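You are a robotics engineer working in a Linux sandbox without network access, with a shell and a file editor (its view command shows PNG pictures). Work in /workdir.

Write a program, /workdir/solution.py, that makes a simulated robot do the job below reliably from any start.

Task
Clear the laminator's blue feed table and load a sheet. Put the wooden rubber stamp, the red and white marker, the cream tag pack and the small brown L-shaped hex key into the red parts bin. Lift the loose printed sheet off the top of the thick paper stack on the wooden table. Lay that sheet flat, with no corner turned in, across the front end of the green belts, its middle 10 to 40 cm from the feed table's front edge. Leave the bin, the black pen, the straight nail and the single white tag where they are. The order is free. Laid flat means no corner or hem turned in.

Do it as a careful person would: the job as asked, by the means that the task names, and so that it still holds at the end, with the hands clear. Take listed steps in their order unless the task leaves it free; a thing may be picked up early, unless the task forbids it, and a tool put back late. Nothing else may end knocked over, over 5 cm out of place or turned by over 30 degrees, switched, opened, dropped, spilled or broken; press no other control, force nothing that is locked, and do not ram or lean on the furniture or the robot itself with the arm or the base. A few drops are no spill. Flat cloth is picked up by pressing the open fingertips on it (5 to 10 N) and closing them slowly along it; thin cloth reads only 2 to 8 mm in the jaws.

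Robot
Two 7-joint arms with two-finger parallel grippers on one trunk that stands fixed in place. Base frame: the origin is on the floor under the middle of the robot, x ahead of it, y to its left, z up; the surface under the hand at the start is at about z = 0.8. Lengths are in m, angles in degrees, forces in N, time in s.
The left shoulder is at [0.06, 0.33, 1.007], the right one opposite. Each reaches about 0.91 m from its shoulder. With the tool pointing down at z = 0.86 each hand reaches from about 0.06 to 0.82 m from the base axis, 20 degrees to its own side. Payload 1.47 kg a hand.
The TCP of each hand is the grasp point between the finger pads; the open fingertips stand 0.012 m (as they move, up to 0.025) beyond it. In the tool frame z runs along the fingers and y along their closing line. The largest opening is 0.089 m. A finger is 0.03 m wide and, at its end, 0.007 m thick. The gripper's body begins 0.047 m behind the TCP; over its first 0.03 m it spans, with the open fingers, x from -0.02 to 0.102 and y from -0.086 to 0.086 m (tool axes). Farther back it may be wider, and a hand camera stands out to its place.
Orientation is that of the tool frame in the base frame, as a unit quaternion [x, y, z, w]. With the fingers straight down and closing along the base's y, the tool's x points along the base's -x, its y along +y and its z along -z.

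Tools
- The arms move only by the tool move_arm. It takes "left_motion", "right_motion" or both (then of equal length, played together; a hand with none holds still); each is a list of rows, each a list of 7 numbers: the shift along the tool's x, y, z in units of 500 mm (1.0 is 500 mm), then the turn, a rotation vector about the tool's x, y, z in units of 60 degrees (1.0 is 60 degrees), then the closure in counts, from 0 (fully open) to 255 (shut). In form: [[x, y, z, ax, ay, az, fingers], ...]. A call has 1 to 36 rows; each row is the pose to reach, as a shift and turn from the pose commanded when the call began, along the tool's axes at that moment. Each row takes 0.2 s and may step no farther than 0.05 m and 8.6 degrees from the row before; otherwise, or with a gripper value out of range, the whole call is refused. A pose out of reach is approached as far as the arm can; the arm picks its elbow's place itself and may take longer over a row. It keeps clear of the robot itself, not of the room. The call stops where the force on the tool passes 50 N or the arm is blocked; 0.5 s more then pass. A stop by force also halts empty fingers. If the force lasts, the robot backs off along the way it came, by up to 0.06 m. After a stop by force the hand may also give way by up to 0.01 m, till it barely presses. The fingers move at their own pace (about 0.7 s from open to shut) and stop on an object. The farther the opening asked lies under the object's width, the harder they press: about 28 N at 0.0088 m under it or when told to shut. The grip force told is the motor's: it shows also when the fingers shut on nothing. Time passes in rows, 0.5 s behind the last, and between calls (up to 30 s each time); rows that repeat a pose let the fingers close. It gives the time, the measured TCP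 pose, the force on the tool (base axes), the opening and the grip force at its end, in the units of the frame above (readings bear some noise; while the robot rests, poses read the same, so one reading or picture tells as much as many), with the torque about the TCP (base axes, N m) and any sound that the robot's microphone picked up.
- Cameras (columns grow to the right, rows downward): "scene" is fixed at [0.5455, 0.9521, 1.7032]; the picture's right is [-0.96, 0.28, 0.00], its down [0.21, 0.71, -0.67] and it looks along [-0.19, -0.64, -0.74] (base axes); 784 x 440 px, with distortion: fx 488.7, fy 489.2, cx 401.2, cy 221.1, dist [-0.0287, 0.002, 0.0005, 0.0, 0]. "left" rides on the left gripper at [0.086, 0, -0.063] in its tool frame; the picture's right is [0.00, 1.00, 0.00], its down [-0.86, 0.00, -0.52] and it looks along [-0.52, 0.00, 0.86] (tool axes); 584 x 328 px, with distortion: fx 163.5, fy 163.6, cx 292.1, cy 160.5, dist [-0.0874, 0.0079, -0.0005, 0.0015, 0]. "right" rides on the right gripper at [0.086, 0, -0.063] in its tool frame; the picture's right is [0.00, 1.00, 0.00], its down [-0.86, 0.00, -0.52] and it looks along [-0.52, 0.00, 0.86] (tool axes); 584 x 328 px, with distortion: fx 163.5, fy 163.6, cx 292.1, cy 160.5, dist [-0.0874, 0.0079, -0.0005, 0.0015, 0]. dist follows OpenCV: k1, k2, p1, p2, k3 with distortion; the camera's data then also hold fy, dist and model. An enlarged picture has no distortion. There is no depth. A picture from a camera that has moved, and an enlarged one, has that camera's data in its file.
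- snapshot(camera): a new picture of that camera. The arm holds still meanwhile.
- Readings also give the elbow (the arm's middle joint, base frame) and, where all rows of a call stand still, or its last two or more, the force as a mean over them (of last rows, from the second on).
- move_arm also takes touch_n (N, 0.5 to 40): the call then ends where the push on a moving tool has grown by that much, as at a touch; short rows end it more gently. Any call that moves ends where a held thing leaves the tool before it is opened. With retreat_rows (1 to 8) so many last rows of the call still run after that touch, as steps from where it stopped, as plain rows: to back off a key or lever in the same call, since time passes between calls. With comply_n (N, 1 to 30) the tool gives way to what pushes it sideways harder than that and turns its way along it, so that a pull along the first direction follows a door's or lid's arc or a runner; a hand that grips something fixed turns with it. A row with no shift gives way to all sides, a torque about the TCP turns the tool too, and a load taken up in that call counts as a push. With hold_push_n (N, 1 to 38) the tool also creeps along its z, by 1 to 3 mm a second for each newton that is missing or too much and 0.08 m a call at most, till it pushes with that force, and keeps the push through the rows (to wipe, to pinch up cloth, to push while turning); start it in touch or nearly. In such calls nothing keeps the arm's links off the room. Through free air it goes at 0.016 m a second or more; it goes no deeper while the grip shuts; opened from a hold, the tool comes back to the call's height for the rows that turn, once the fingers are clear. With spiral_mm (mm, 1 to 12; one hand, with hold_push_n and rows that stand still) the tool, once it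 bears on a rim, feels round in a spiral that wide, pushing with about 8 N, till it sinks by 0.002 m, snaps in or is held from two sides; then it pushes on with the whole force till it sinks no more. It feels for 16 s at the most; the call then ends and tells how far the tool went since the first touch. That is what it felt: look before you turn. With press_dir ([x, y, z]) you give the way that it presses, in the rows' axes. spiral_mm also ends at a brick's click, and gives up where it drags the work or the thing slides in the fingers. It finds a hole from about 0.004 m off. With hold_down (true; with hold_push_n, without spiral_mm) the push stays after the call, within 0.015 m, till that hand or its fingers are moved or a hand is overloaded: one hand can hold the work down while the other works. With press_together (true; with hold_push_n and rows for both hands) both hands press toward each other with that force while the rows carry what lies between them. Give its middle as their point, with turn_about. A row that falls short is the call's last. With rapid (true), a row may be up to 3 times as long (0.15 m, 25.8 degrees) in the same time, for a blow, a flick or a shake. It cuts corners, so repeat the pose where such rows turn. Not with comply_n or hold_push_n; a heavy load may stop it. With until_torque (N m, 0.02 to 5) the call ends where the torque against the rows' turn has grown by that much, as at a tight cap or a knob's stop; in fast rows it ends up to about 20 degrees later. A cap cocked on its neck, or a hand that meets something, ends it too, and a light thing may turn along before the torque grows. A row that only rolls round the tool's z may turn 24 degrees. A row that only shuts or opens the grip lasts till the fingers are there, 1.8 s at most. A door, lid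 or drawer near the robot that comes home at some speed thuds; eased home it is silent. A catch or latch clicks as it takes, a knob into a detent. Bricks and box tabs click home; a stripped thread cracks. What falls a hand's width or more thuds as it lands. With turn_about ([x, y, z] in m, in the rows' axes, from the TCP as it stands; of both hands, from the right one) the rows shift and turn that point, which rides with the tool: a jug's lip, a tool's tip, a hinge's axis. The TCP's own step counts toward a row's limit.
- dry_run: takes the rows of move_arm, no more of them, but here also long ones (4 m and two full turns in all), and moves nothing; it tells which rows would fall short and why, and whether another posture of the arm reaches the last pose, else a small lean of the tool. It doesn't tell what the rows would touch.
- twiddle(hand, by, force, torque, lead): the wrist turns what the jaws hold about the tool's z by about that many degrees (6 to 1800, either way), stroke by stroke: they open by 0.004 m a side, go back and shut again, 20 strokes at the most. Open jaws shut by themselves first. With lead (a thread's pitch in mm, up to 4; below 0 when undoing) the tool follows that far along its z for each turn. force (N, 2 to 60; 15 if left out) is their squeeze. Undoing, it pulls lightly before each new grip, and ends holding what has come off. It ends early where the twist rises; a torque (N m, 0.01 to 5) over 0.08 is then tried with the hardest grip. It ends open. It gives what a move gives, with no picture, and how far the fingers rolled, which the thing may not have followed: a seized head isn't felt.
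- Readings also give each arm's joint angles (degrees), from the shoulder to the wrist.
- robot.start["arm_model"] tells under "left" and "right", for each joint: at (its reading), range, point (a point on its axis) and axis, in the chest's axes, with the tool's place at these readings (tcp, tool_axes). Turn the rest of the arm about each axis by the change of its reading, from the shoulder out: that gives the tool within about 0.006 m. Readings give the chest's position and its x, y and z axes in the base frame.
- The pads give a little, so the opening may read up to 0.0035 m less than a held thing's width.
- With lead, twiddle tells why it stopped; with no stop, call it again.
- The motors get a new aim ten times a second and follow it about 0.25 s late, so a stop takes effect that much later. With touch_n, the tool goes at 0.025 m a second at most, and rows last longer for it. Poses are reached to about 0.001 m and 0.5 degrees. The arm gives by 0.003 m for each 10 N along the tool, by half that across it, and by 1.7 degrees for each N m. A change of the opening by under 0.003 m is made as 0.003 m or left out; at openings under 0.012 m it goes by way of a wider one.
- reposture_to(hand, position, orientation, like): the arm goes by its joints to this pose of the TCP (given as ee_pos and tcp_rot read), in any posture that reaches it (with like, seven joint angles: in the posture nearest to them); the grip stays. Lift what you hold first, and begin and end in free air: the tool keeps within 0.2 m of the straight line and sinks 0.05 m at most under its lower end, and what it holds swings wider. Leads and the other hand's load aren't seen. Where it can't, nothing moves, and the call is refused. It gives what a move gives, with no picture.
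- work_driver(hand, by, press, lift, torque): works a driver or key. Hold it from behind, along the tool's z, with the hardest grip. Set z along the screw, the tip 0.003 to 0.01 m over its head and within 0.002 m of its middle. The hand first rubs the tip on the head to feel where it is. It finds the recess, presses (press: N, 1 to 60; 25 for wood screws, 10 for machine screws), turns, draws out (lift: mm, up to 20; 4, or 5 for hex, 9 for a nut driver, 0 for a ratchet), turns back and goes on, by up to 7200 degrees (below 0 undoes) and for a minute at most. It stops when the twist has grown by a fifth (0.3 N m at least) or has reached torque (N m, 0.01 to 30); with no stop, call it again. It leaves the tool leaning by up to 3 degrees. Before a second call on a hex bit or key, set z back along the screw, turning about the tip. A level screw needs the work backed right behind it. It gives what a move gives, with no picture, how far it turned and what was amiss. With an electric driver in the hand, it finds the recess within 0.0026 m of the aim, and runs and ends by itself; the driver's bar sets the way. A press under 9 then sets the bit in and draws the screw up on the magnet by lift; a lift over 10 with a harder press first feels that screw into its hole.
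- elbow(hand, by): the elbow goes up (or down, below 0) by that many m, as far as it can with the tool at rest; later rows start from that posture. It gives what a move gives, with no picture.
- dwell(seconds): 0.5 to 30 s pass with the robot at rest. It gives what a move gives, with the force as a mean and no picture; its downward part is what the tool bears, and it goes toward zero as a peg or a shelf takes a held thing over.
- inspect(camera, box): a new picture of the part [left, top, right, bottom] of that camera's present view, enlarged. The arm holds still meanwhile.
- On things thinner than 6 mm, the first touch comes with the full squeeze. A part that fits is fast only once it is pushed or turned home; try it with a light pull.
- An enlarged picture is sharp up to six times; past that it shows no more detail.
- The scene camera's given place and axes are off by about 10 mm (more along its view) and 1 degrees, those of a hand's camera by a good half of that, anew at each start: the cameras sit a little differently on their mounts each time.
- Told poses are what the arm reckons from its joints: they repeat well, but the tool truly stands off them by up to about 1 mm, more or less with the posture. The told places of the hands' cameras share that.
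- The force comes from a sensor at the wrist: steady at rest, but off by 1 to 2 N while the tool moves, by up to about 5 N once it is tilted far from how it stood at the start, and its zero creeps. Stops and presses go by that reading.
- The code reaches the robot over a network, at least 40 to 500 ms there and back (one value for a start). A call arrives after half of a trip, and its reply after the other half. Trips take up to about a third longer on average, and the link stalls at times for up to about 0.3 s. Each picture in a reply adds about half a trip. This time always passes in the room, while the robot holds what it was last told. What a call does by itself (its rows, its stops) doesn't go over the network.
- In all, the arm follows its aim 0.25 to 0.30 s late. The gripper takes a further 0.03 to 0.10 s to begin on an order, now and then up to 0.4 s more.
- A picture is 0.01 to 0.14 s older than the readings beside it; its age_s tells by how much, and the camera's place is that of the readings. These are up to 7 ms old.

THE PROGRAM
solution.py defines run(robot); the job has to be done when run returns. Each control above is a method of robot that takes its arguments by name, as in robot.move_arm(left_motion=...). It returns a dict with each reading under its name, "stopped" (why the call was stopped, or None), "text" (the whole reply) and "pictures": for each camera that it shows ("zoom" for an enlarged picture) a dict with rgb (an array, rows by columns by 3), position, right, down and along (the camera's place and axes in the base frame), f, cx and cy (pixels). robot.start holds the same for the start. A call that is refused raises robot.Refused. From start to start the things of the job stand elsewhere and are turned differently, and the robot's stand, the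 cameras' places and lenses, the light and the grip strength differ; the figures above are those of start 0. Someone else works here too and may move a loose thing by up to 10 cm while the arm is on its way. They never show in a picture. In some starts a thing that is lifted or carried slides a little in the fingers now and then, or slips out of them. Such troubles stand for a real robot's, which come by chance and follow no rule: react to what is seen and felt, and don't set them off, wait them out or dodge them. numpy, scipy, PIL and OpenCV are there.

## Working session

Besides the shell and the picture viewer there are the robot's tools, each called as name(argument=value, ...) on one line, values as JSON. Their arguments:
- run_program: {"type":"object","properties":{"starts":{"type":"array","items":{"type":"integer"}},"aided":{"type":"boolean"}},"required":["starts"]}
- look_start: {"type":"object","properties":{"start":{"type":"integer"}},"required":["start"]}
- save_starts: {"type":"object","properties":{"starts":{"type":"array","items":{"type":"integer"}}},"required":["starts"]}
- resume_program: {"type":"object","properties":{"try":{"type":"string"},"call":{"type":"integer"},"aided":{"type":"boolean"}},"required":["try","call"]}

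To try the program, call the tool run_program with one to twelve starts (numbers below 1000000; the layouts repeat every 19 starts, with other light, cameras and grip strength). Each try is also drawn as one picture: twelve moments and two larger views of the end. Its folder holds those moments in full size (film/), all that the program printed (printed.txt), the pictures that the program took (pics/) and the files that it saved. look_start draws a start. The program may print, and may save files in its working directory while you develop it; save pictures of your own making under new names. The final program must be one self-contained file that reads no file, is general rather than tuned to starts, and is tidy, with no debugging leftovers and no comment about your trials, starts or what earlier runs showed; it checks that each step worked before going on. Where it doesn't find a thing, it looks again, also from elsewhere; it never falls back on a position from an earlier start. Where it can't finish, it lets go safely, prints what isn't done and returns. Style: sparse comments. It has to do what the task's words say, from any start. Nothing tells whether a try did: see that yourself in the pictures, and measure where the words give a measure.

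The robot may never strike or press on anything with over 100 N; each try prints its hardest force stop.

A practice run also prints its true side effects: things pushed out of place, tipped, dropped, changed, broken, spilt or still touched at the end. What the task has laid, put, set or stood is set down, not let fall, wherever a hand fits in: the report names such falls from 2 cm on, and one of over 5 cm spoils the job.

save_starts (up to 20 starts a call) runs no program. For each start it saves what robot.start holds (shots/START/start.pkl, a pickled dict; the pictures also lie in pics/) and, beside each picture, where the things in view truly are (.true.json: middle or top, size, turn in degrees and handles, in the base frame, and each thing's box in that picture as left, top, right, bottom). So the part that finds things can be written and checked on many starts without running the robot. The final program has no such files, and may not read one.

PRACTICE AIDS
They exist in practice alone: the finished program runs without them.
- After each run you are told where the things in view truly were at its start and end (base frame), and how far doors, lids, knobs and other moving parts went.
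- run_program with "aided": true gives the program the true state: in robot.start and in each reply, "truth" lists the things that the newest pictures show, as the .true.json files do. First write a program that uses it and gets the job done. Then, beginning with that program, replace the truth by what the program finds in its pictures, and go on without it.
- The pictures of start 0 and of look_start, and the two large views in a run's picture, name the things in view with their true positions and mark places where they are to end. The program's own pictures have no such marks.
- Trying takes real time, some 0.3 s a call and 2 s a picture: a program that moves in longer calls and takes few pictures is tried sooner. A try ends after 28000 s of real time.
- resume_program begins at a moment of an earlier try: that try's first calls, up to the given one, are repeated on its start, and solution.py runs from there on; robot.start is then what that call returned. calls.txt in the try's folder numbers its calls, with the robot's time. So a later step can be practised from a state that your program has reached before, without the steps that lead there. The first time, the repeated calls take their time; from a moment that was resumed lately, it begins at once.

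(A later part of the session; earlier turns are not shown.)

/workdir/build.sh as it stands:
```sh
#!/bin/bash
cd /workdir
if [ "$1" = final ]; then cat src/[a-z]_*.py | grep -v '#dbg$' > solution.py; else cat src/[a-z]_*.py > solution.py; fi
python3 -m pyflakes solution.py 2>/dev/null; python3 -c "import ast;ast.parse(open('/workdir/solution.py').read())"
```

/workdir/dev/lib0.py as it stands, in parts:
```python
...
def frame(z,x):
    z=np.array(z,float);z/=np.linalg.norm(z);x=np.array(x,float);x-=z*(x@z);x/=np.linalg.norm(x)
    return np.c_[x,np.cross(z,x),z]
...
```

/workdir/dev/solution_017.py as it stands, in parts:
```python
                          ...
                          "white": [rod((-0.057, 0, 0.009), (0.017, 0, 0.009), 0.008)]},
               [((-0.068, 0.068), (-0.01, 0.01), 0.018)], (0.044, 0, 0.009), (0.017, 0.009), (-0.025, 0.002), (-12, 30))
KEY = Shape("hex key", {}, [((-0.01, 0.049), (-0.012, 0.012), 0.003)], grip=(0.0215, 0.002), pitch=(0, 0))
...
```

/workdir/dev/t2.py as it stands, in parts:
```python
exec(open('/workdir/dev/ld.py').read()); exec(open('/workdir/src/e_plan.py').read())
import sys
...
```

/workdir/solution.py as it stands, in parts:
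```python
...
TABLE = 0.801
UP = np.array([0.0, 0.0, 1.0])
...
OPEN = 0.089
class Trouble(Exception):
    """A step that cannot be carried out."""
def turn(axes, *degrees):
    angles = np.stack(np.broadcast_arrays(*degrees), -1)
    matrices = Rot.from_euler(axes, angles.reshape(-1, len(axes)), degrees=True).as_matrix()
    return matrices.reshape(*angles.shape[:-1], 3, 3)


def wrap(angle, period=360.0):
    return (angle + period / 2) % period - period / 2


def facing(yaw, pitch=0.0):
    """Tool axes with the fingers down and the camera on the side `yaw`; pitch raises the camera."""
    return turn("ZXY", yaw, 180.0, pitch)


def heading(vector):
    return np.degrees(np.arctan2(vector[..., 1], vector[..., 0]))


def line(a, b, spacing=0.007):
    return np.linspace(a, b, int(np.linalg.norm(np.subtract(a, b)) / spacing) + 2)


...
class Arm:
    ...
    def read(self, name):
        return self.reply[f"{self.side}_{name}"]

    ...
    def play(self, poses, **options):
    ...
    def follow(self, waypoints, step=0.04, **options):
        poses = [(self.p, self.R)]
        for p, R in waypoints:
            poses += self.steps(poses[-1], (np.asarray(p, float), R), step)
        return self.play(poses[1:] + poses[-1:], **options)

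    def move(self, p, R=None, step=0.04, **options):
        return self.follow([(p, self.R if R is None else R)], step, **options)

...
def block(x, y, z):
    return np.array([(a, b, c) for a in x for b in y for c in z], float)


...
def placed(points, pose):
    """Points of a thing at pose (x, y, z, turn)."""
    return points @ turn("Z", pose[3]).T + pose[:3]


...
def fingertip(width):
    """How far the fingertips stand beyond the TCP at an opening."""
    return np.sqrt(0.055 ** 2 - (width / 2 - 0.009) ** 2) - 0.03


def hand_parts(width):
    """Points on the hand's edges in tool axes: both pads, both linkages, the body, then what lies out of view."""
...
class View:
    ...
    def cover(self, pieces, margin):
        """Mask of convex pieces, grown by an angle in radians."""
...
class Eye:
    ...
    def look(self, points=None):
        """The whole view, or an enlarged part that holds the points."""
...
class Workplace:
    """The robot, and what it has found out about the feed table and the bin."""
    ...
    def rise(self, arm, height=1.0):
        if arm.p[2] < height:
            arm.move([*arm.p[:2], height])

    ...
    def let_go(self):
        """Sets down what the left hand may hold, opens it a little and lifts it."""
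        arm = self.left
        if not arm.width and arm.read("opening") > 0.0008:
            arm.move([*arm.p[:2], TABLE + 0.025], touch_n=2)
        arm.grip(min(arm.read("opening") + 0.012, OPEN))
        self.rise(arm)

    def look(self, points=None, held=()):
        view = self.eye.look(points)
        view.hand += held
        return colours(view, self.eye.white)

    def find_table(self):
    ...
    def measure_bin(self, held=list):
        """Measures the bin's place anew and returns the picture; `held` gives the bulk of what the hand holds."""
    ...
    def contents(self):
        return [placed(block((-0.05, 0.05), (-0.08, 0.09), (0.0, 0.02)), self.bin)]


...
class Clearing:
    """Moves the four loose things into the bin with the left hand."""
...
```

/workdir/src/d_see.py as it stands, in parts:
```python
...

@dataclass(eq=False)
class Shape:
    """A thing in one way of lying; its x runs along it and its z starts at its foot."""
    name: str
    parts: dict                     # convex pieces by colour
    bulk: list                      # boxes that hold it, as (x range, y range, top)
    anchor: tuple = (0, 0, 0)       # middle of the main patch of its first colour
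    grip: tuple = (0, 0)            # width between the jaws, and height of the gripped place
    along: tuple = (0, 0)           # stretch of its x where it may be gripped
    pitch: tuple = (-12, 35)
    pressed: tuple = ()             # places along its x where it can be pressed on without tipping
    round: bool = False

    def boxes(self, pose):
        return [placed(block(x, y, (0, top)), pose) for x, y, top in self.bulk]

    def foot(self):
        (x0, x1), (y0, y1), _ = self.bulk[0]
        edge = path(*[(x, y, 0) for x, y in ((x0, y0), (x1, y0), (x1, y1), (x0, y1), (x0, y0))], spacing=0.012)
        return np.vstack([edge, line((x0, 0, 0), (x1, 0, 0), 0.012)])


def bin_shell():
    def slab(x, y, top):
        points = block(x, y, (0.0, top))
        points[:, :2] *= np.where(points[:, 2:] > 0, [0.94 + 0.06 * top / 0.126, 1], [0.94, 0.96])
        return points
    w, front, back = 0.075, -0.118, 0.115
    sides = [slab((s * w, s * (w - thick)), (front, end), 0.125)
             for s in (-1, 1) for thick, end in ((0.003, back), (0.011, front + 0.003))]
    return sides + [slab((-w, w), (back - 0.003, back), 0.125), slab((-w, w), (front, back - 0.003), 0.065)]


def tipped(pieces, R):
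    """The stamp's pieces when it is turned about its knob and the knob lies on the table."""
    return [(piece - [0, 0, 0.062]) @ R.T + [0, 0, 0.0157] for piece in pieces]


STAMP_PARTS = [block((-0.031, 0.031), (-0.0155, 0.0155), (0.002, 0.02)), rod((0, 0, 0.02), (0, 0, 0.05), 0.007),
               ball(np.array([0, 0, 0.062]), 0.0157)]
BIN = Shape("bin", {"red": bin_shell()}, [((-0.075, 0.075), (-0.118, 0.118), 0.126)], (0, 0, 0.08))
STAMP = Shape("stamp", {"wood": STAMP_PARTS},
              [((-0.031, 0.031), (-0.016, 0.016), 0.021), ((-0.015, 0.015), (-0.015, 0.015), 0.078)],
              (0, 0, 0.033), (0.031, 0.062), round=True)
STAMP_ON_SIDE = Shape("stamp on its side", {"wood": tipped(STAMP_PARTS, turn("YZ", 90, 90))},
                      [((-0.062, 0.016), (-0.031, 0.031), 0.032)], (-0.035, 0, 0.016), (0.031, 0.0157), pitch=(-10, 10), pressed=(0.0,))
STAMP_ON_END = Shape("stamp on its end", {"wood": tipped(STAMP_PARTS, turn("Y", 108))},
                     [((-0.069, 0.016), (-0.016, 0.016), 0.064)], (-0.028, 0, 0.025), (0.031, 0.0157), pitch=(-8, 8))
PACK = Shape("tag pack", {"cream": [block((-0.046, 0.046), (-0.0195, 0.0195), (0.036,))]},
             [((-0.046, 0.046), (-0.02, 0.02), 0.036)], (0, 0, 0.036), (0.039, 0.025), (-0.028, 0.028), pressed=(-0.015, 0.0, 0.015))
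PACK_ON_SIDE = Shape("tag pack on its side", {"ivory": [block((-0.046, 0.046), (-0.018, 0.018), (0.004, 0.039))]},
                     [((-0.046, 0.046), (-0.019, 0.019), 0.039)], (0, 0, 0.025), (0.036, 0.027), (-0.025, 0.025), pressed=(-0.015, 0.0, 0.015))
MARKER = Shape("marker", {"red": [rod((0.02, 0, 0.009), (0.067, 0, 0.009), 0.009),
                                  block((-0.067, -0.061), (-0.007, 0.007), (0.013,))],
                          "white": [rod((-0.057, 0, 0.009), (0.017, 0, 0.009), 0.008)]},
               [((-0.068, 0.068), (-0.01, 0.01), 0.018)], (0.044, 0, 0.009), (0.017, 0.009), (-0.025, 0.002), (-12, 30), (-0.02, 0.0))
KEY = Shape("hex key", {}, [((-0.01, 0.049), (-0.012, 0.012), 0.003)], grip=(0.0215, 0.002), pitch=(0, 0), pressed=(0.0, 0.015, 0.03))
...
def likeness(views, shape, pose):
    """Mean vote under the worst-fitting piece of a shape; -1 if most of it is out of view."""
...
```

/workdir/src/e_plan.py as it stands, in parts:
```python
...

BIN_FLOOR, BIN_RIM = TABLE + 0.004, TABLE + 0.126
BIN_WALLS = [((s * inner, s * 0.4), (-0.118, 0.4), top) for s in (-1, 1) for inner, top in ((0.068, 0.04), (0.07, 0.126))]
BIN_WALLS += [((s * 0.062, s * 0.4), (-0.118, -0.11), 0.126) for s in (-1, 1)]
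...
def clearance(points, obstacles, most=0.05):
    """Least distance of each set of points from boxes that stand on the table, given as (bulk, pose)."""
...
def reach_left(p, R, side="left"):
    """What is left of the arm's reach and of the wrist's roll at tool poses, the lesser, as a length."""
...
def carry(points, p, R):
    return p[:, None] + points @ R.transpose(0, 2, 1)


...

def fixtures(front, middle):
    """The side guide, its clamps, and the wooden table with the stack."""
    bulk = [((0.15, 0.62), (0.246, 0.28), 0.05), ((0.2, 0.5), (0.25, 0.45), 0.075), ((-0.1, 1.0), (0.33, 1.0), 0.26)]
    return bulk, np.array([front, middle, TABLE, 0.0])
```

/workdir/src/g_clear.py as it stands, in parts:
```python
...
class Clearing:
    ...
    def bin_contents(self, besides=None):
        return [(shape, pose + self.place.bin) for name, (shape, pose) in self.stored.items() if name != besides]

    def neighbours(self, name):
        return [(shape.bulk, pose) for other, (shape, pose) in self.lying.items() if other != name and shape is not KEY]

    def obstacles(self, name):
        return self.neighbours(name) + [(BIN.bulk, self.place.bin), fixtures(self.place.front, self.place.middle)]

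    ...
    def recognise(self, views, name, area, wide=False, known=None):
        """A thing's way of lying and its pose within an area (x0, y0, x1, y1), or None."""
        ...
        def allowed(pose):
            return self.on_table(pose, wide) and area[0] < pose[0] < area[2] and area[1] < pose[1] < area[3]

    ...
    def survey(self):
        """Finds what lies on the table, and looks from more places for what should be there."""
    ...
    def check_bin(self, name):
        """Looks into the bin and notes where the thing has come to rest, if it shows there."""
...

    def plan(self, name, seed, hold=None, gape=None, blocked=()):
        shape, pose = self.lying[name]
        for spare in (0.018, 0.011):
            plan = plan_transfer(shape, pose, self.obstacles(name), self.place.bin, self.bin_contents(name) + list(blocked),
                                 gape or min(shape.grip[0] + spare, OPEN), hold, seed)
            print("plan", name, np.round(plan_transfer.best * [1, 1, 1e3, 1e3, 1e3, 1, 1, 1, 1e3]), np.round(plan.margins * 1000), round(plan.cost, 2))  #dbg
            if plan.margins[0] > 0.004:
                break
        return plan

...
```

View /workdir/runs/018_start109/film.png

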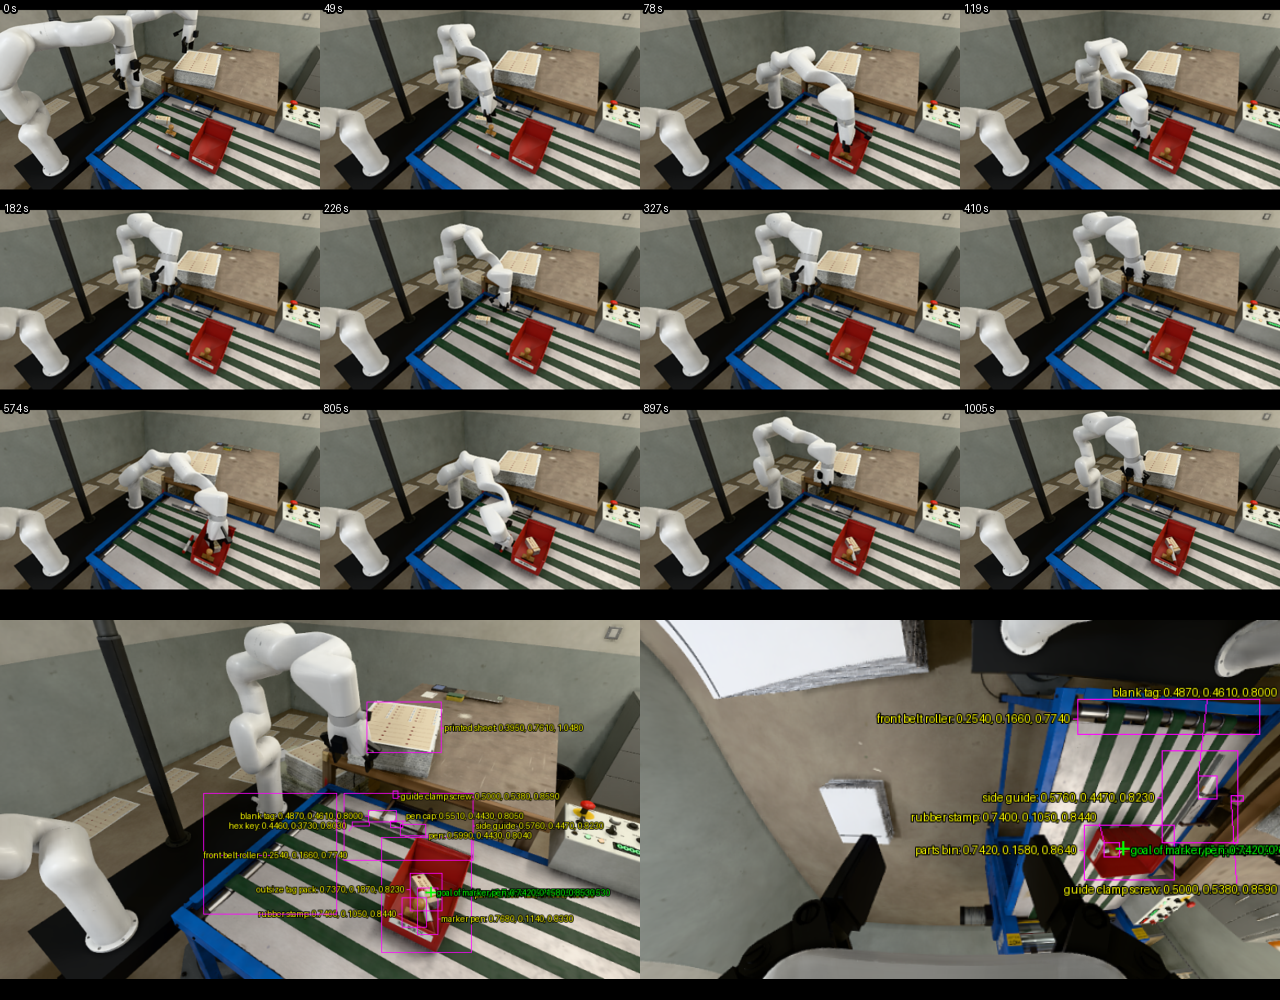

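```bash
cd /workdir && python3 - <<'E'
def sub(f,a,b):
    s=open(f).read(); assert s.count(a)==1,(f,a,s.count(a)); open(f,'w').write(s.replace(a,b))
import re
d='src/d_see.py'
s=open(d).read()
s=re.sub(r', pressed=\([^)]*\)','',s)
s=s.replace('    pressed: tuple = ()             # places along its x where it can be pressed on without tipping\n','').replace('(-12, 30), (-0.02, 0.0))','(-12, 30))')
s=s.replace('''    def foot(self):''','''    def foot(self, spacing=0.012):''').replace('''(x0, y0))], spacing=0.012)
        return np.vstack([edge, line((x0, 0, 0), (x1, 0, 0), 0.012)])''','''(x0, y0))], spacing=spacing)
        return np.vstack([edge, line((x0, 0, 0), (x1, 0, 0), spacing)])''')
open(d,'w').write(s)
f='src/e_plan.py'
s=open(f).read(); a=s.index('@dataclass\nclass Plan'); b=s.index('def fixtures')
s=s[:a]+'''@dataclass
class Grip:
    """The opening on a thing and before it is taken, and the TCP and tool axes in the thing's frame."""
    width: float
    gape: float
    point: np.ndarray = None
    axes: np.ndarray = None

    def on(self, pose):
        return placed(self.point, pose), turn("Z", pose[3]) @ self.axes

    def room(self, pose, obstacles):
        p, R = self.on(pose)
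        return clearance(carry(np.vstack(hand_parts(self.gape)), p[None], R[None]), obstacles)[0]


@dataclass
class Plan:
    """How a thing is gripped, and where the hand lets it go in the bin."""
    shape: Shape
    grip: Grip
    room: float                     # round the hand as it takes the thing
    release: tuple
    lift: float                     # height above the release at which all is clear of the rim
    drop: float                     # height of the release above the floor
    rest: np.ndarray                # the thing's pose in the bin


def grips(shape, spin, pitch, along):
    width, height = shape.grip
    R = facing(spin if shape.round else 180 * np.round(spin / 180), pitch)
    room = height - 0.0015 - 0.016 * abs(np.sin(np.radians(pitch)))
    depth = np.minimum(0.012, room / np.cos(np.radians(pitch)))
    return np.c_[along, 0 * along, height + 0 * along] + R[..., 2] * (depth - fingertip(width))[:, None], R


def key_grip(pose, around):
    """Of the grips over the key's bend that the hand has room for, the one most nearly square to the long leg."""
    options = []
    for spin in range(-180, 180, 10):
        R = facing(spin)
        along, across = (KEY.foot(0.002) @ R[:, :2]).T
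        span = across[abs(along) < 0.02]
        point = R[:, 1] * (span.min() + span.max()) / 2 + (fingertip(KEY.grip[0]) + 0.0015) * UP
        grip = Grip(np.ptp(span) - 0.002, np.ptp(span) + 0.016, point, R)
        p, R = grip.on(pose)
        room = min(grip.room(pose, around), reach_left(p, R), reach_left(p + 0.14 * UP, R), 0.006)
        options.append((room - 0.00003 * abs(wrap(spin, 180)) - 0.000003 * abs(wrap(pose[3] + spin + 20)), grip))
    return max(options, key=lambda option: option[0])[1]


def plan_transfer(shape, pose, around, bin_pose, stored, grip, seed):
    """Searches place and, if it is open, grip together for the most room round the hand and the least fall."""
    parts, foot = hand_parts(grip.gape), shape.foot()
    open_hand, pads, loose_hand = np.vstack(parts), len(parts[0]) * 2, np.vstack(hand_parts(grip.width + AJAR))
    inside = [(other.bulk, at) for other, at in stored if other is not KEY]
    walls = [(BIN_WALLS, bin_pose)]
    wanted_y = {KEY: 0.06, MARKER: 0.06, PACK: -0.01, PACK_ON_SIDE: -0.01}.get(shape, -0.07)

    def judge(a):
        x, y, yaw, tilt, roll, drop = a[3:]
        n = len(x)
        q, S = grips(shape, *a[:3]) if grip.point is None else (np.tile(grip.point, (n, 1)), np.tile(grip.axes, (n, 1, 1)))
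        p, R = placed(q, pose), turn("Z", pose[3]) @ S
        hand = carry(open_hand, p, R)
        picking = np.min([clearance(hand, around), hand[:, pads:, 2].min(1) - pose[2] - 0.004,
                          reach_left(p, R) + 0.003, reach_left(p + 0.14 * UP, R) + 0.003], 0)
        lying = turn("ZYX", yaw, tilt, roll)
        spot = placed(np.c_[x, y, np.full(n, BIN_FLOOR - TABLE)], bin_pose)
        p, R = spot + (lying @ q[..., None])[..., 0], lying @ S
        hand, thing = carry(loose_hand, p, R), carry(foot, spot, lying)
        raised = drop + BIN_FLOOR - np.minimum(hand[..., 2].min(1), thing[..., 2].min(1))
        p, hand, thing = p + raised[:, None] * UP, hand + raised[:, None, None] * UP, thing + raised[:, None, None] * UP
        lift = BIN_RIM + 0.02 - BIN_FLOOR - drop
        margins = np.array([picking - 0.003, clearance(hand, walls + inside), clearance(thing, walls) - 0.004,
                            np.minimum(reach_left(p, R), reach_left(p + lift[:, None] * UP, R)),
                            clearance(thing, inside) + 0.004])
        squeeze = -margins / 0.004
        cost = (np.exp(squeeze.clip(max=1)) + 3 * (squeeze - 1).clip(0)).sum(0)
        cost += (raised / 0.03) ** 2 + (raised - 0.014).clip(0) * 40 + 1.2 * abs(y - wanted_y)
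        cost += (a[1] / 110) ** 2 + 3 * abs(a[2]) + (shape.bulk[-1][2] / 0.078) ** 2 * (tilt ** 2 + roll ** 2) / 100
        plan_transfer.margins = margins[:, 0]  #dbg
        return cost, (q, S, picking, p, R, lift, np.c_[spot[:, :2], np.full(n, BIN_FLOOR), yaw])

    bounds = [(-269, 269), shape.pitch, shape.along, (-0.05, 0.05), (-0.09, 0.08), (-200, 200), (-35, 35), (-14, 14), (0, 0.04)]
    best = min((differential_evolution(lambda a: judge(a)[0], bounds, strategy="randtobest1bin", popsize=22, maxiter=100,
                                       tol=0.005, seed=3 * seed + k, polish=False, vectorized=True, updating="deferred")
                for k in range(3)), key=lambda found: found.fun).x
    q, S, room, p, R, lift, rest = (values[0] for values in judge(best[:, None])[1])
    print("plan", shape.name, np.round(best * [1, 1, 1e3, 1e3, 1e3, 1, 1, 1, 1e3]), np.round(plan_transfer.margins * 1000), round(heading(S[:, 0])), round(grip.gape, 3))  #dbg
    return Plan(shape, Grip(grip.width, grip.gape, q, S), room, (p, R), lift, best[-1], rest)


def plan_stroke(shape, pose, around, allowed):
    """Start, end and tool axes for the shut fingers to rake a thing into the open; or None."""
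    foot, parts = placed(shape.foot(), pose), hand_parts(0)
    middle, lengths = (foot.min(0) + foot.max(0)) / 2, np.array([0.06, 0.09, 0.12, 0.16, 0.2, 0.24])
    leans = np.array([(0, 0), (12, 0), (-12, 0), (24, 0), (-24, 0), (36, 0), (0, 20), (0, -20), (0, 38), (0, -38)])
    yaw, lean, aside = (a.ravel() for a in np.meshgrid(np.arange(0, 360, 15), range(len(leans)), (-0.008, 0, 0.008)))
    R = facing(yaw) @ turn("YX", *leans[lean].T)
    hand = carry(np.vstack(parts), np.zeros((len(R), 3)), R)
    height = hand[..., 2] - hand[..., 2].min(1, keepdims=True)
    blade = np.ma.masked_array(hand, np.repeat(height[..., None] > 0.8 * shape.bulk[0][2], 3, 2))
    options = []
    for ahead, across, _ in turn("Z", np.arange(0, 360, 15)).transpose(0, 2, 1):
        shifts = lengths[:, None] * ahead
        rooms = np.array([clearance(foot + k * shifts[:, None], around, 0.085) for k in np.linspace(0, 1, 7)])
        gains = (rooms[-1] - rooms[0] - 0.1 * lengths) * (rooms.min(0) > rooms[0] - 0.003) * allowed(middle + shifts + 0.05 * ahead)
        if gains.max() < 0.005:
            continue
        forward, sideways = (blade * ahead).sum(-1).max(1).data, (blade * across).sum(-1)
        left, right = sideways.max(1).data, sideways.min(1).data
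        back = forward + ((middle - foot) @ ahead).max() + 0.005
        start = middle - back[:, None] * ahead + (aside - (left + right) / 2)[:, None] * across - hand[..., 2:].min(1) * UP
        stroke = shifts[gains.argmax()] + 0.005 * ahead
        margin = np.min([clearance(hand + (start + k * stroke)[:, None], around) for k in np.linspace(0, 1, 4)]
                        + [clearance(hand + start[:, None], [(shape.bulk, pose)]) + 0.005,
                           height[:, 2 * len(parts[0]):].min(1) - 0.004,
                           reach_left(start, R), reach_left(start + 0.14 * UP, R), reach_left(start + stroke, R)], 0)
        worth = (gains.max() + 4 * margin.clip(max=0.007) + (left - right).clip(max=0.03) - 1.5 * abs(aside)
                 - 0.0003 * abs(leans[lean]).sum(1))
        options += [(worth[k], start[k], start[k] + stroke, R[k]) for k in np.flatnonzero(margin > 0)]
    return max(options, key=lambda option: option[0])[1:] if options else None


'''+s[b:]
s=s.replace('''BIN_FLOOR, BIN_RIM = TABLE + 0.004, TABLE + 0.126
''','''AJAR = 0.008
BIN_FLOOR, BIN_RIM = TABLE + 0.004, TABLE + 0.126
''')
open(f,'w').write(s)

g='src/g_clear.py'
s=open(g).read(); a=s.index('    def plan(self')
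s=s[:a]+'''    def plan(self, name, seed, grip=None, blocked=()):
        (shape, pose), around = self.lying[name], self.obstacles(name)
        if grip or shape is KEY:
            options = [grip or key_grip(pose, around)]
        else:
            options = [Grip(shape.grip[0], shape.grip[0] + spare) for spare in (0.018, 0.011)]
        for grip in options:
            plan = plan_transfer(shape, pose, around, self.place.bin, self.bin_contents(name) + list(blocked), grip, seed)
            if plan.room > 0.004:
                break
        return plan

    def choose(self, tries):
        """The first thing that no other one hems in; those that failed often come last."""
        plans = {}
        for name in sorted((name for name in THINGS if name in self.lying and tries[name] < 9), key=lambda name: tries[name] // 3):
            plans[name] = plan = self.plan(name, tries[name])
            if plan.room > -0.004 and plan.grip.room(self.lying[name][1], self.neighbours(name)) > 0.004:
                return name, plan
        return max(plans.items(), key=lambda item: item[1].room, default=(None, None))

    def check_hold(self, name, plan, complaint="slipped out"):
        least = 0.001 if plan.shape is KEY else plan.grip.width - 0.006
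        if not least < self.arm.read("opening") < plan.grip.width + 0.006:
            raise Trouble(f"the {name} {complaint}")

    def held(self, plan):
        axes = self.arm.R @ plan.grip.axes.T
        return [(box - plan.grip.point) @ axes.T + self.arm.p for box in plan.shape.boxes(np.zeros(4))]

    def aim(self, name, plan):
        """Brings the hand over a thing, measures it from close by, and returns the pose to grip it in."""
        arm, (shape, pose) = self.arm, self.lying[name]
        if plan.room < -0.006:
            raise Trouble(f"there is no room for the hand round the {name}")
        p, R = plan.grip.on(pose)
        self.place.rise(arm)
        arm.width = plan.grip.gape
        if not arm.follow([([*p[:2], max(p[2] + 0.1, 0.985)], R), (p + 0.07 * UP, R)]):
            raise Trouble(f"cannot get over the {name}")
        view = self.place.look(np.vstack(shape.boxes(pose))[:, None] + block((-0.02, 0.02), (-0.02, 0.02), (0,)))
        found = self.recognise([view], name, np.r_[pose[:2] - 0.075, pose[:2] + 0.075], True, shape)
        print("close", name, found and (found[1] - pose) * [1000, 1000, 1000, 1])  #dbg
        if not found or np.linalg.norm(found[1][:2] - pose[:2]) > 0.016:
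            raise Trouble(f"the {name} is no longer where it lay")
        self.set_down.discard(name)
        self.stored.pop(name, None)
        twist = 0 if shape.round else wrap(found[1][3] - pose[3], 180 if name == "tag pack" else 360)
        if abs(twist) > 12:
            raise Trouble(f"the {name} has been turned")
        return plan.grip.on(np.r_[found[1][:3], pose[3] + twist])

    def pick(self, name, plan):
        arm, thin = self.arm, plan.shape is KEY
        p, R = self.aim(name, plan)
        arm.move(p + 0.05 * UP, R, touch_n=6)
        if not arm.reply["stopped"] and arm.move(p + 0.004 * UP, touch_n=6):
            arm.move(p - (0.014 if thin else 0) * UP, step=0.001, touch_n=3)
        print("   down", arm.p - p, arm.read("wrist_force"))  #dbg
        if arm.p[2] > p[2] + 0.004:
            raise Trouble(f"the fingers met something beside the {name}")
        if thin:
            # The pads only reach so thin a thing while the fingertips bear on the table.
            arm.play([(arm.p, arm.R)] * 4, hold_push_n=7)
            for width in (*np.arange(plan.grip.gape - 0.01, 0.035, -0.01), 0.0):
                arm.grip(width, hold_push_n=7)
        else:
            if arm.reply["stopped"]:
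                arm.move([*p[:2], arm.p[2] + 0.001], R)
            arm.grip(0.0)
        print("   gripped", arm.p - p, arm.read("opening"), arm.read("wrist_force"))  #dbg
        self.check_hold(name, plan, "was missed")
        arm.move(p + 0.02 * UP, R, step=0.01)
        self.check_hold(name, plan)
        arm.move(p + (BIN_RIM + 0.02 - TABLE) * UP, step=0.03)
        print("   lifted", arm.read("opening"), arm.read("joint angles"), arm.read("elbow"))  #dbg
        self.check_hold(name, plan)

    def rake(self, name):
        """Pushes a hemmed-in thing into the open with the shut fingers; False if no stroke gives it more room."""
        arm, (shape, pose) = self.arm, self.lying[name]
        stroke = plan_stroke(shape, pose, self.obstacles(name), self.on_plate)
        if stroke is None:
            return False
        start, end, R = stroke
        self.place.rise(arm)
        arm.width = 0.0
        if arm.follow([([*start[:2], 0.985], R), (start + 0.09 * UP, R)]) and arm.move(start + 0.005 * UP, touch_n=5):
            arm.move(start - 0.008 * UP, step=0.001, touch_n=3)
        print("   rake", name, arm.p - start, start, end - start, R[:, 0], R[:, 2], arm.read("joint angles"))  #dbg
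        if arm.p[2] < start[2] + 0.004:
            if shape is KEY:
                arm.move([*end[:2], arm.p[2]], R, step=0.005, hold_push_n=6, press_dir=(-R[2]).tolist())
            else:
                arm.move(arm.p + 0.003 * UP, R)
                arm.move([*end[:2], arm.p[2]], R, touch_n=8)
            print("   raked", arm.p - end, arm.read("wrist_force"))  #dbg
            arm.move(arm.p + 0.008 * (start - end) / np.linalg.norm(start - end) + 0.003 * UP, step=0.01)
        self.place.rise(arm)
        arm.width = OPEN
        return True

    def bin_is_there(self, plan):
        view = self.place.look(None, self.held(plan))
        view.votes["red"][view.cover(self.place.contents(), 0.02)] = 0
        print("   over bin", likeness([view], BIN, self.place.bin), self.arm.read("joint angles"), self.arm.read("elbow"))  #dbg
        return likeness([view], BIN, self.place.bin) > 0.1

    def put(self, name, plan):
        arm, shape, blocked = self.arm, plan.shape, []
        for attempt in range(4):
            p, R = plan.release
            top = p + plan.lift * UP
            there = arm.follow([([*arm.p[:2], max(arm.p[2], top[2] + 0.005)], arm.R), (top + 0.005 * UP, R)], step=0.03)
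            self.check_hold(name, plan)
            if there and self.bin_is_there(plan):
                if arm.move(p + 0.012 * UP, touch_n=5):
                    arm.move(p - plan.drop * UP, step=0.002, touch_n=3)
                print("   put", arm.p - p, arm.read("opening"), arm.read("wrist_force"))  #dbg
                self.check_hold(name, plan)
                if arm.p[2] < p[2] + 0.022:
                    arm.grip(max(arm.read("opening"), shape.grip[0]) + AJAR)
                    self.stored[name] = shape, plan.rest + [0, 0, max(arm.p[2] - p[2] + plan.drop, 0), 0] - self.place.bin
                    self.set_down.add(name)
                    arm.move(arm.p + 0.03 * UP, step=0.008)
                    arm.move(top + 0.02 * UP, R)
                    return
                blocked.append((shape, plan.rest))
            self.place.measure_bin(lambda: self.held(plan))
            self.check_hold(name, plan)
            plan = self.plan(name, attempt + 1, plan.grip, blocked)
        p, R = plan.grip.on(self.lying[name][1])
        arm.follow([([*p[:2], 1.0], R), (p + 0.06 * UP, R)])
        raise Trouble(f"there is no way down into the bin for the {name}")

    def run(self):
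        """Returns what is left undone."""
        tries, strokes = dict.fromkeys(THINGS, 0), dict.fromkeys(THINGS, 0)
        while True:
            self.survey()
            name, plan = self.choose(tries)
            if name is None:
                return [f"the {name} is not in the bin" for name in THINGS if name not in self.stored]
            hemmed_in = plan.room < 0.002 * tries[name] - 0.004
            if hemmed_in and strokes[name] < 2 + tries[name] and name not in self.set_down and self.rake(name):
                strokes[name] += 1
                continue
            tries[name] += 1
            try:
                self.pick(name, plan)
                self.put(name, plan)
            except Trouble as trouble:
                print(f"Trying again: {trouble}.")
                self.failed.append(self.lying[name])
                self.place.let_go()
            self.check_bin(name)
'''
open(g,'w').write(s)
E
./build.sh && python3 - <<'E'
exec(open('/workdir/solution.py').read())
np.set_printoptions(precision=3,suppress=True,linewidth=200)
import time
B=np.array([.73,.16,TABLE,0]); around=[(BIN.bulk,B),fixtures(.19,.165)]
for shape,pose in ((KEY,[0.44,0.17,TABLE,-121.5]),(KEY,[0.4563,0.3851,TABLE,-127.5]),(KEY,[0.4563,0.398,TABLE,0]),(KEY,[0.4563,0.388,TABLE,0]),(MARKER,[.45,.40,TABLE,0]),(PACK,[.45,.39,TABLE,0]),(MARKER,[.635,.16,TABLE,90]),(MARKER,[.648,.16,TABLE,90]),(MARKER,[.61,.16,TABLE,90]),(KEY,[.61,.16,TABLE,90]),(KEY,[.635,.16,TABLE,90]),(KEY,[.646,.16,TABLE,90]),(PACK,[.638,.16,TABLE,90]),(STAMP_ON_SIDE,[.625,.16,TABLE,90]),(STAMP,[.635,.16,TABLE,90]),(STAMP_ON_END,[.635,.16,TABLE,90]),(MARKER,[.73,.03,TABLE,0]),(MARKER,[.73,.29,TABLE,0]),(STAMP_ON_SIDE,[.7,.0,TABLE,0])):
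    pose=np.array(pose)
    t=time.time(); r=plan_stroke(shape,pose,around,lambda p:(p[...,0]>.29)&(p[...,1]<.4)); print(shape.name,pose,r and (r[0],r[1]-r[0],heading(r[2][:,0]).round(),r[2][:,2]),round(time.time()-t,2))
    print('      ',end=''); p=plan_transfer(shape,pose,around,B,[],key_grip(pose,around) if shape is KEY else Grip(shape.grip[0],shape.grip[0]+.011),0)
E
```

```text
hex key [   0.44     0.17     0.801 -121.5  ] None 0.02
      plan hex key [-126.    0.    0.    7.   28.  119.    1.   -6.    0.] [36.  8. 18. 19. 54.] -180 0.04
hex key [   0.456    0.385    0.801 -127.5  ] (array([0.428, 0.379, 0.826]), array([ 0.108, -0.063,  0.   ]), np.float64(-120.0), array([-0.296,  0.171, -0.94 ])) 0.29
      plan hex key [-125.    0.    0.   28.  -11.  -87.  -26.   12.    3.] [ 3.  6. 22. 62. 54.] 40 0.063
hex key [0.456 0.398 0.801 0.   ] None 0.28
      plan hex key [ 80.   0.   0.  10.  24.  38. -15.  -9.   0.] [-6.  4. 10. 59. 54.] -90 0.075
hex key [0.456 0.388 0.801 0.   ] (array([0.44 , 0.389, 0.826]), array([ 0.159, -0.043,  0.   ]), np.float64(-105.0), array([-0.33 ,  0.089, -0.94 ])) 0.31
      plan hex key [ 23.   0.   0.  10.  37.  36. -19.  -3.   0.] [-0.  4. 10. 54. 54.] -90 0.075
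marker [0.45  0.4   0.801 0.   ] None 0.29
      plan marker [  3.  19. -13.  12. -13. -64.   4.  -1.   1.] [-22.   8.  14.  28.  54.] 0 0.028
tag pack [0.45  0.39  0.801 0.   ] None 0.29
      plan tag pack [-38.   4.  21.  -1. -10. -47. -10.   1.   2.] [-20.   8.  17.  32.  54.] 0 0.05
marker [ 0.635  0.16   0.801 90.   ] (array([0.628, 0.249, 0.824]), array([ 0.   , -0.245,  0.   ]), np.float64(-90.0), array([ 0.616, -0.   , -0.788])) 0.33
      plan marker [-195.    8.  -19.   -0.    1.  115.    0.   -3.    1.] [-49.   8.  26.  21.  54.] -180 0.028
marker [ 0.648  0.16   0.801 90.   ] (array([0.633, 0.249, 0.824]), array([ 0.   , -0.245,  0.   ]), np.float64(-90.0), array([ 0.616, -0.   , -0.788])) 0.34
      plan marker [145.   6.   1.   6.   3.  65.  -0.  -7.   2.] [-58.   7.  20.  17.  54.] 180 0.028
marker [ 0.61   0.16   0.801 90.   ] (array([0.631, 0.16 , 0.824]), array([-0.065,  0.   ,  0.   ]), np.float64(-90.0), array([ 0.616, -0.   , -0.788])) 0.31
      plan marker [-141.   10.   -1.    4.    8.  116.   -3.   -1.    0.] [-24.   8.  21.  15.  54.] -180 0.028
hex key [ 0.61   0.16   0.801 90.   ] (array([0.623, 0.179, 0.824]), array([-0.065,  0.   ,  0.   ]), np.float64(-90.0), array([ 0.616, -0.   , -0.788])) 0.35
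      plan hex key [  31.    0.    0.   33.   14. -176.   15.   14.    0.] [-9.  5. 22. 58. 54.] 130 0.074
hex key [ 0.635  0.16   0.801 90.   ] (array([0.622, 0.232, 0.824]), array([ 0.   , -0.245,  0.   ]), np.float64(-135.0), array([ 0.435, -0.435, -0.788])) 0.37
      plan hex key [ 96.   0.   0.  12.  -4. -58. -12.  13.   4.] [-23.   3.  17.  51.  54.] 110 0.08
hex key [ 0.646  0.16   0.801 90.   ] (array([0.631, 0.23 , 0.824]), array([ 0.   , -0.245,  0.   ]), np.float64(-90.0), array([ 0.616, -0.   , -0.788])) 0.36
      plan hex key [-39.   0.   0.   9.   6. -39. -11.  13.   1.] [-23.   3.  11.  44.  54.] 90 0.075
tag pack [ 0.638  0.16   0.801 90.   ] (array([0.625, 0.225, 0.83 ]), array([ 0.   , -0.245,  0.   ]), np.float64(0.0), array([ 0.588, -0.   , -0.809])) 0.32
      plan tag pack [-163.   15.  -19.    1.  -30.  133.    2.    1.    7.] [-51.   7.  17.  33.  54.] -180 0.05
stamp on its side [ 0.625  0.16   0.801 90.   ] (array([0.618, 0.195, 0.83 ]), array([ 0.   , -0.245,  0.   ]), np.float64(0.0), array([ 0.588, -0.   , -0.809])) 0.34
      plan stamp on its side [ 14.  10.   0.  10. -27. -57.  -2.   3.   5.] [-44.   6.  14.  26.  54.] 0 0.042
stamp [ 0.635  0.16   0.801 90.   ] (array([0.63 , 0.212, 0.824]), array([ 0.   , -0.245,  0.   ]), np.float64(-90.0), array([ 0.616, -0.   , -0.788])) 0.34
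      plan stamp [-90.   6.   0. -18. -40.  90.   0.  -1.   1.] [-0. 18. 30. 17. 54.] -90 0.042
stamp on its end [ 0.635  0.16   0.801 90.   ] None 0.31
      plan stamp on its end [220.   0.   0.   4.  24. 119.   3.  -2.   4.] [-52.   5.  12.  12.  54.] 180 0.042
marker [0.73  0.03  0.801 0.   ] None 0.35
      plan marker [ 42.  30. -25.  18. -27. -68.  10.   1.   1.] [-36.   7.  11.  35.  54.] 0 0.028
marker [0.73  0.29  0.801 0.   ] None 0.35
      plan marker [ 39.  30. -25.  26.  12.  79.   5. -13.   0.] [-36.   5.  15.  14.  54.] 0 0.028
stamp on its side [0.7   0.    0.801 0.   ] (array([0.607, 0.037, 0.83 ]), array([ 0.143, -0.083,  0.   ]), np.float64(15.0), array([ 0.568,  0.152, -0.809])) 0.33
      plan stamp on its side [ 17.  10.   0.   8. -22. -58.  -2.   1.   2.] [-32.   6.  13.  25.  54.] 0 0.042
```

```bash
cd /workdir && cat > dev/e10.py <<'E'
def run(robot):
    import sys; sys.stdout = open("log.txt", "w", 1); np.set_printoptions(precision=4, suppress=True, linewidth=200)
    place = Workplace(robot); place.find_table(); c=Clearing(place); c.survey(); arm=place.left
    if c.lying['hex key'][1][1]-place.middle>0.19:
        for n in ('stamp','marker','tag pack'): THINGS.pop(n)
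        return print(c.run())
    name='tag pack' if place.middle>0.19 else 'marker' if place.middle>0.14 else 'hex key'
    keep=dict(THINGS); first=['stamp']+(['hex key'] if name=='tag pack' else [])
    for n in first+[name]:
        for k in range(3):
            try:
                plan=c.plan(n,0); c.pick(n,plan)
                if n!=name: c.put(n,plan); c.check_bin(n); c.survey()
                break
            except Trouble as t: print(t); place.let_go(); c.survey()
    pose=np.r_[place.bin[0]-0.175,place.bin[1]-0.02,TABLE,90.]
    if reach_left(*plan.grip.on(pose))<0.01: pose[3]=-90
    p,R=plan.grip.on(pose); arm.move([*p[:2],0.97],R); arm.move(p+0.03*UP); arm.move(p,touch_n=3); arm.grip(plan.grip.width+0.008); place.rise(arm)
    arm.width=0; R=turn('Y',-39)@facing(-90)
    s=np.r_[pose[0]-0.06,pose[1]+(0.015*np.sign(pose[3]) if name=='hex key' else 0),TABLE+0.027]
    arm.move([*s[:2],0.98],R); arm.move(s+0.03*UP); arm.move(s-0.01*UP,touch_n=2)
    if name!='hex key': arm.move(arm.p+0.003*UP)
    arm.move([place.bin[0]-0.075-(0.06 if name=='tag pack' else 0.043),*arm.p[1:]],touch_n=8); arm.move(arm.p+[-0.03,0,0.03]); place.rise(arm); arm.width=OPEN
    print("==== set")
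    choose=c.choose
    c.choose=lambda tries: choose({n:(t if n==name else 9) for n,t in tries.items()})
    print(c.run())
E
cat src/[a-y]_*.py dev/e10.py > solution.py
cat > dev/lg.sh <<'E'
#!/bin/bash
grep -v "stand\|key qual\|  bin \[" /workdir/runs/$1/log.txt | sed "s/array(//g; s/  */ /g; s/('[a-z ]*', /(/g; s/0.801 *, //g; s/stopped in row [0-9]* (left hand): //; s/the force on the tool changed by as much as was asked; the c*/touch/" | cut -c1-${2:-230}
E
chmod +x dev/lg.sh
```

```text
(no output)
```

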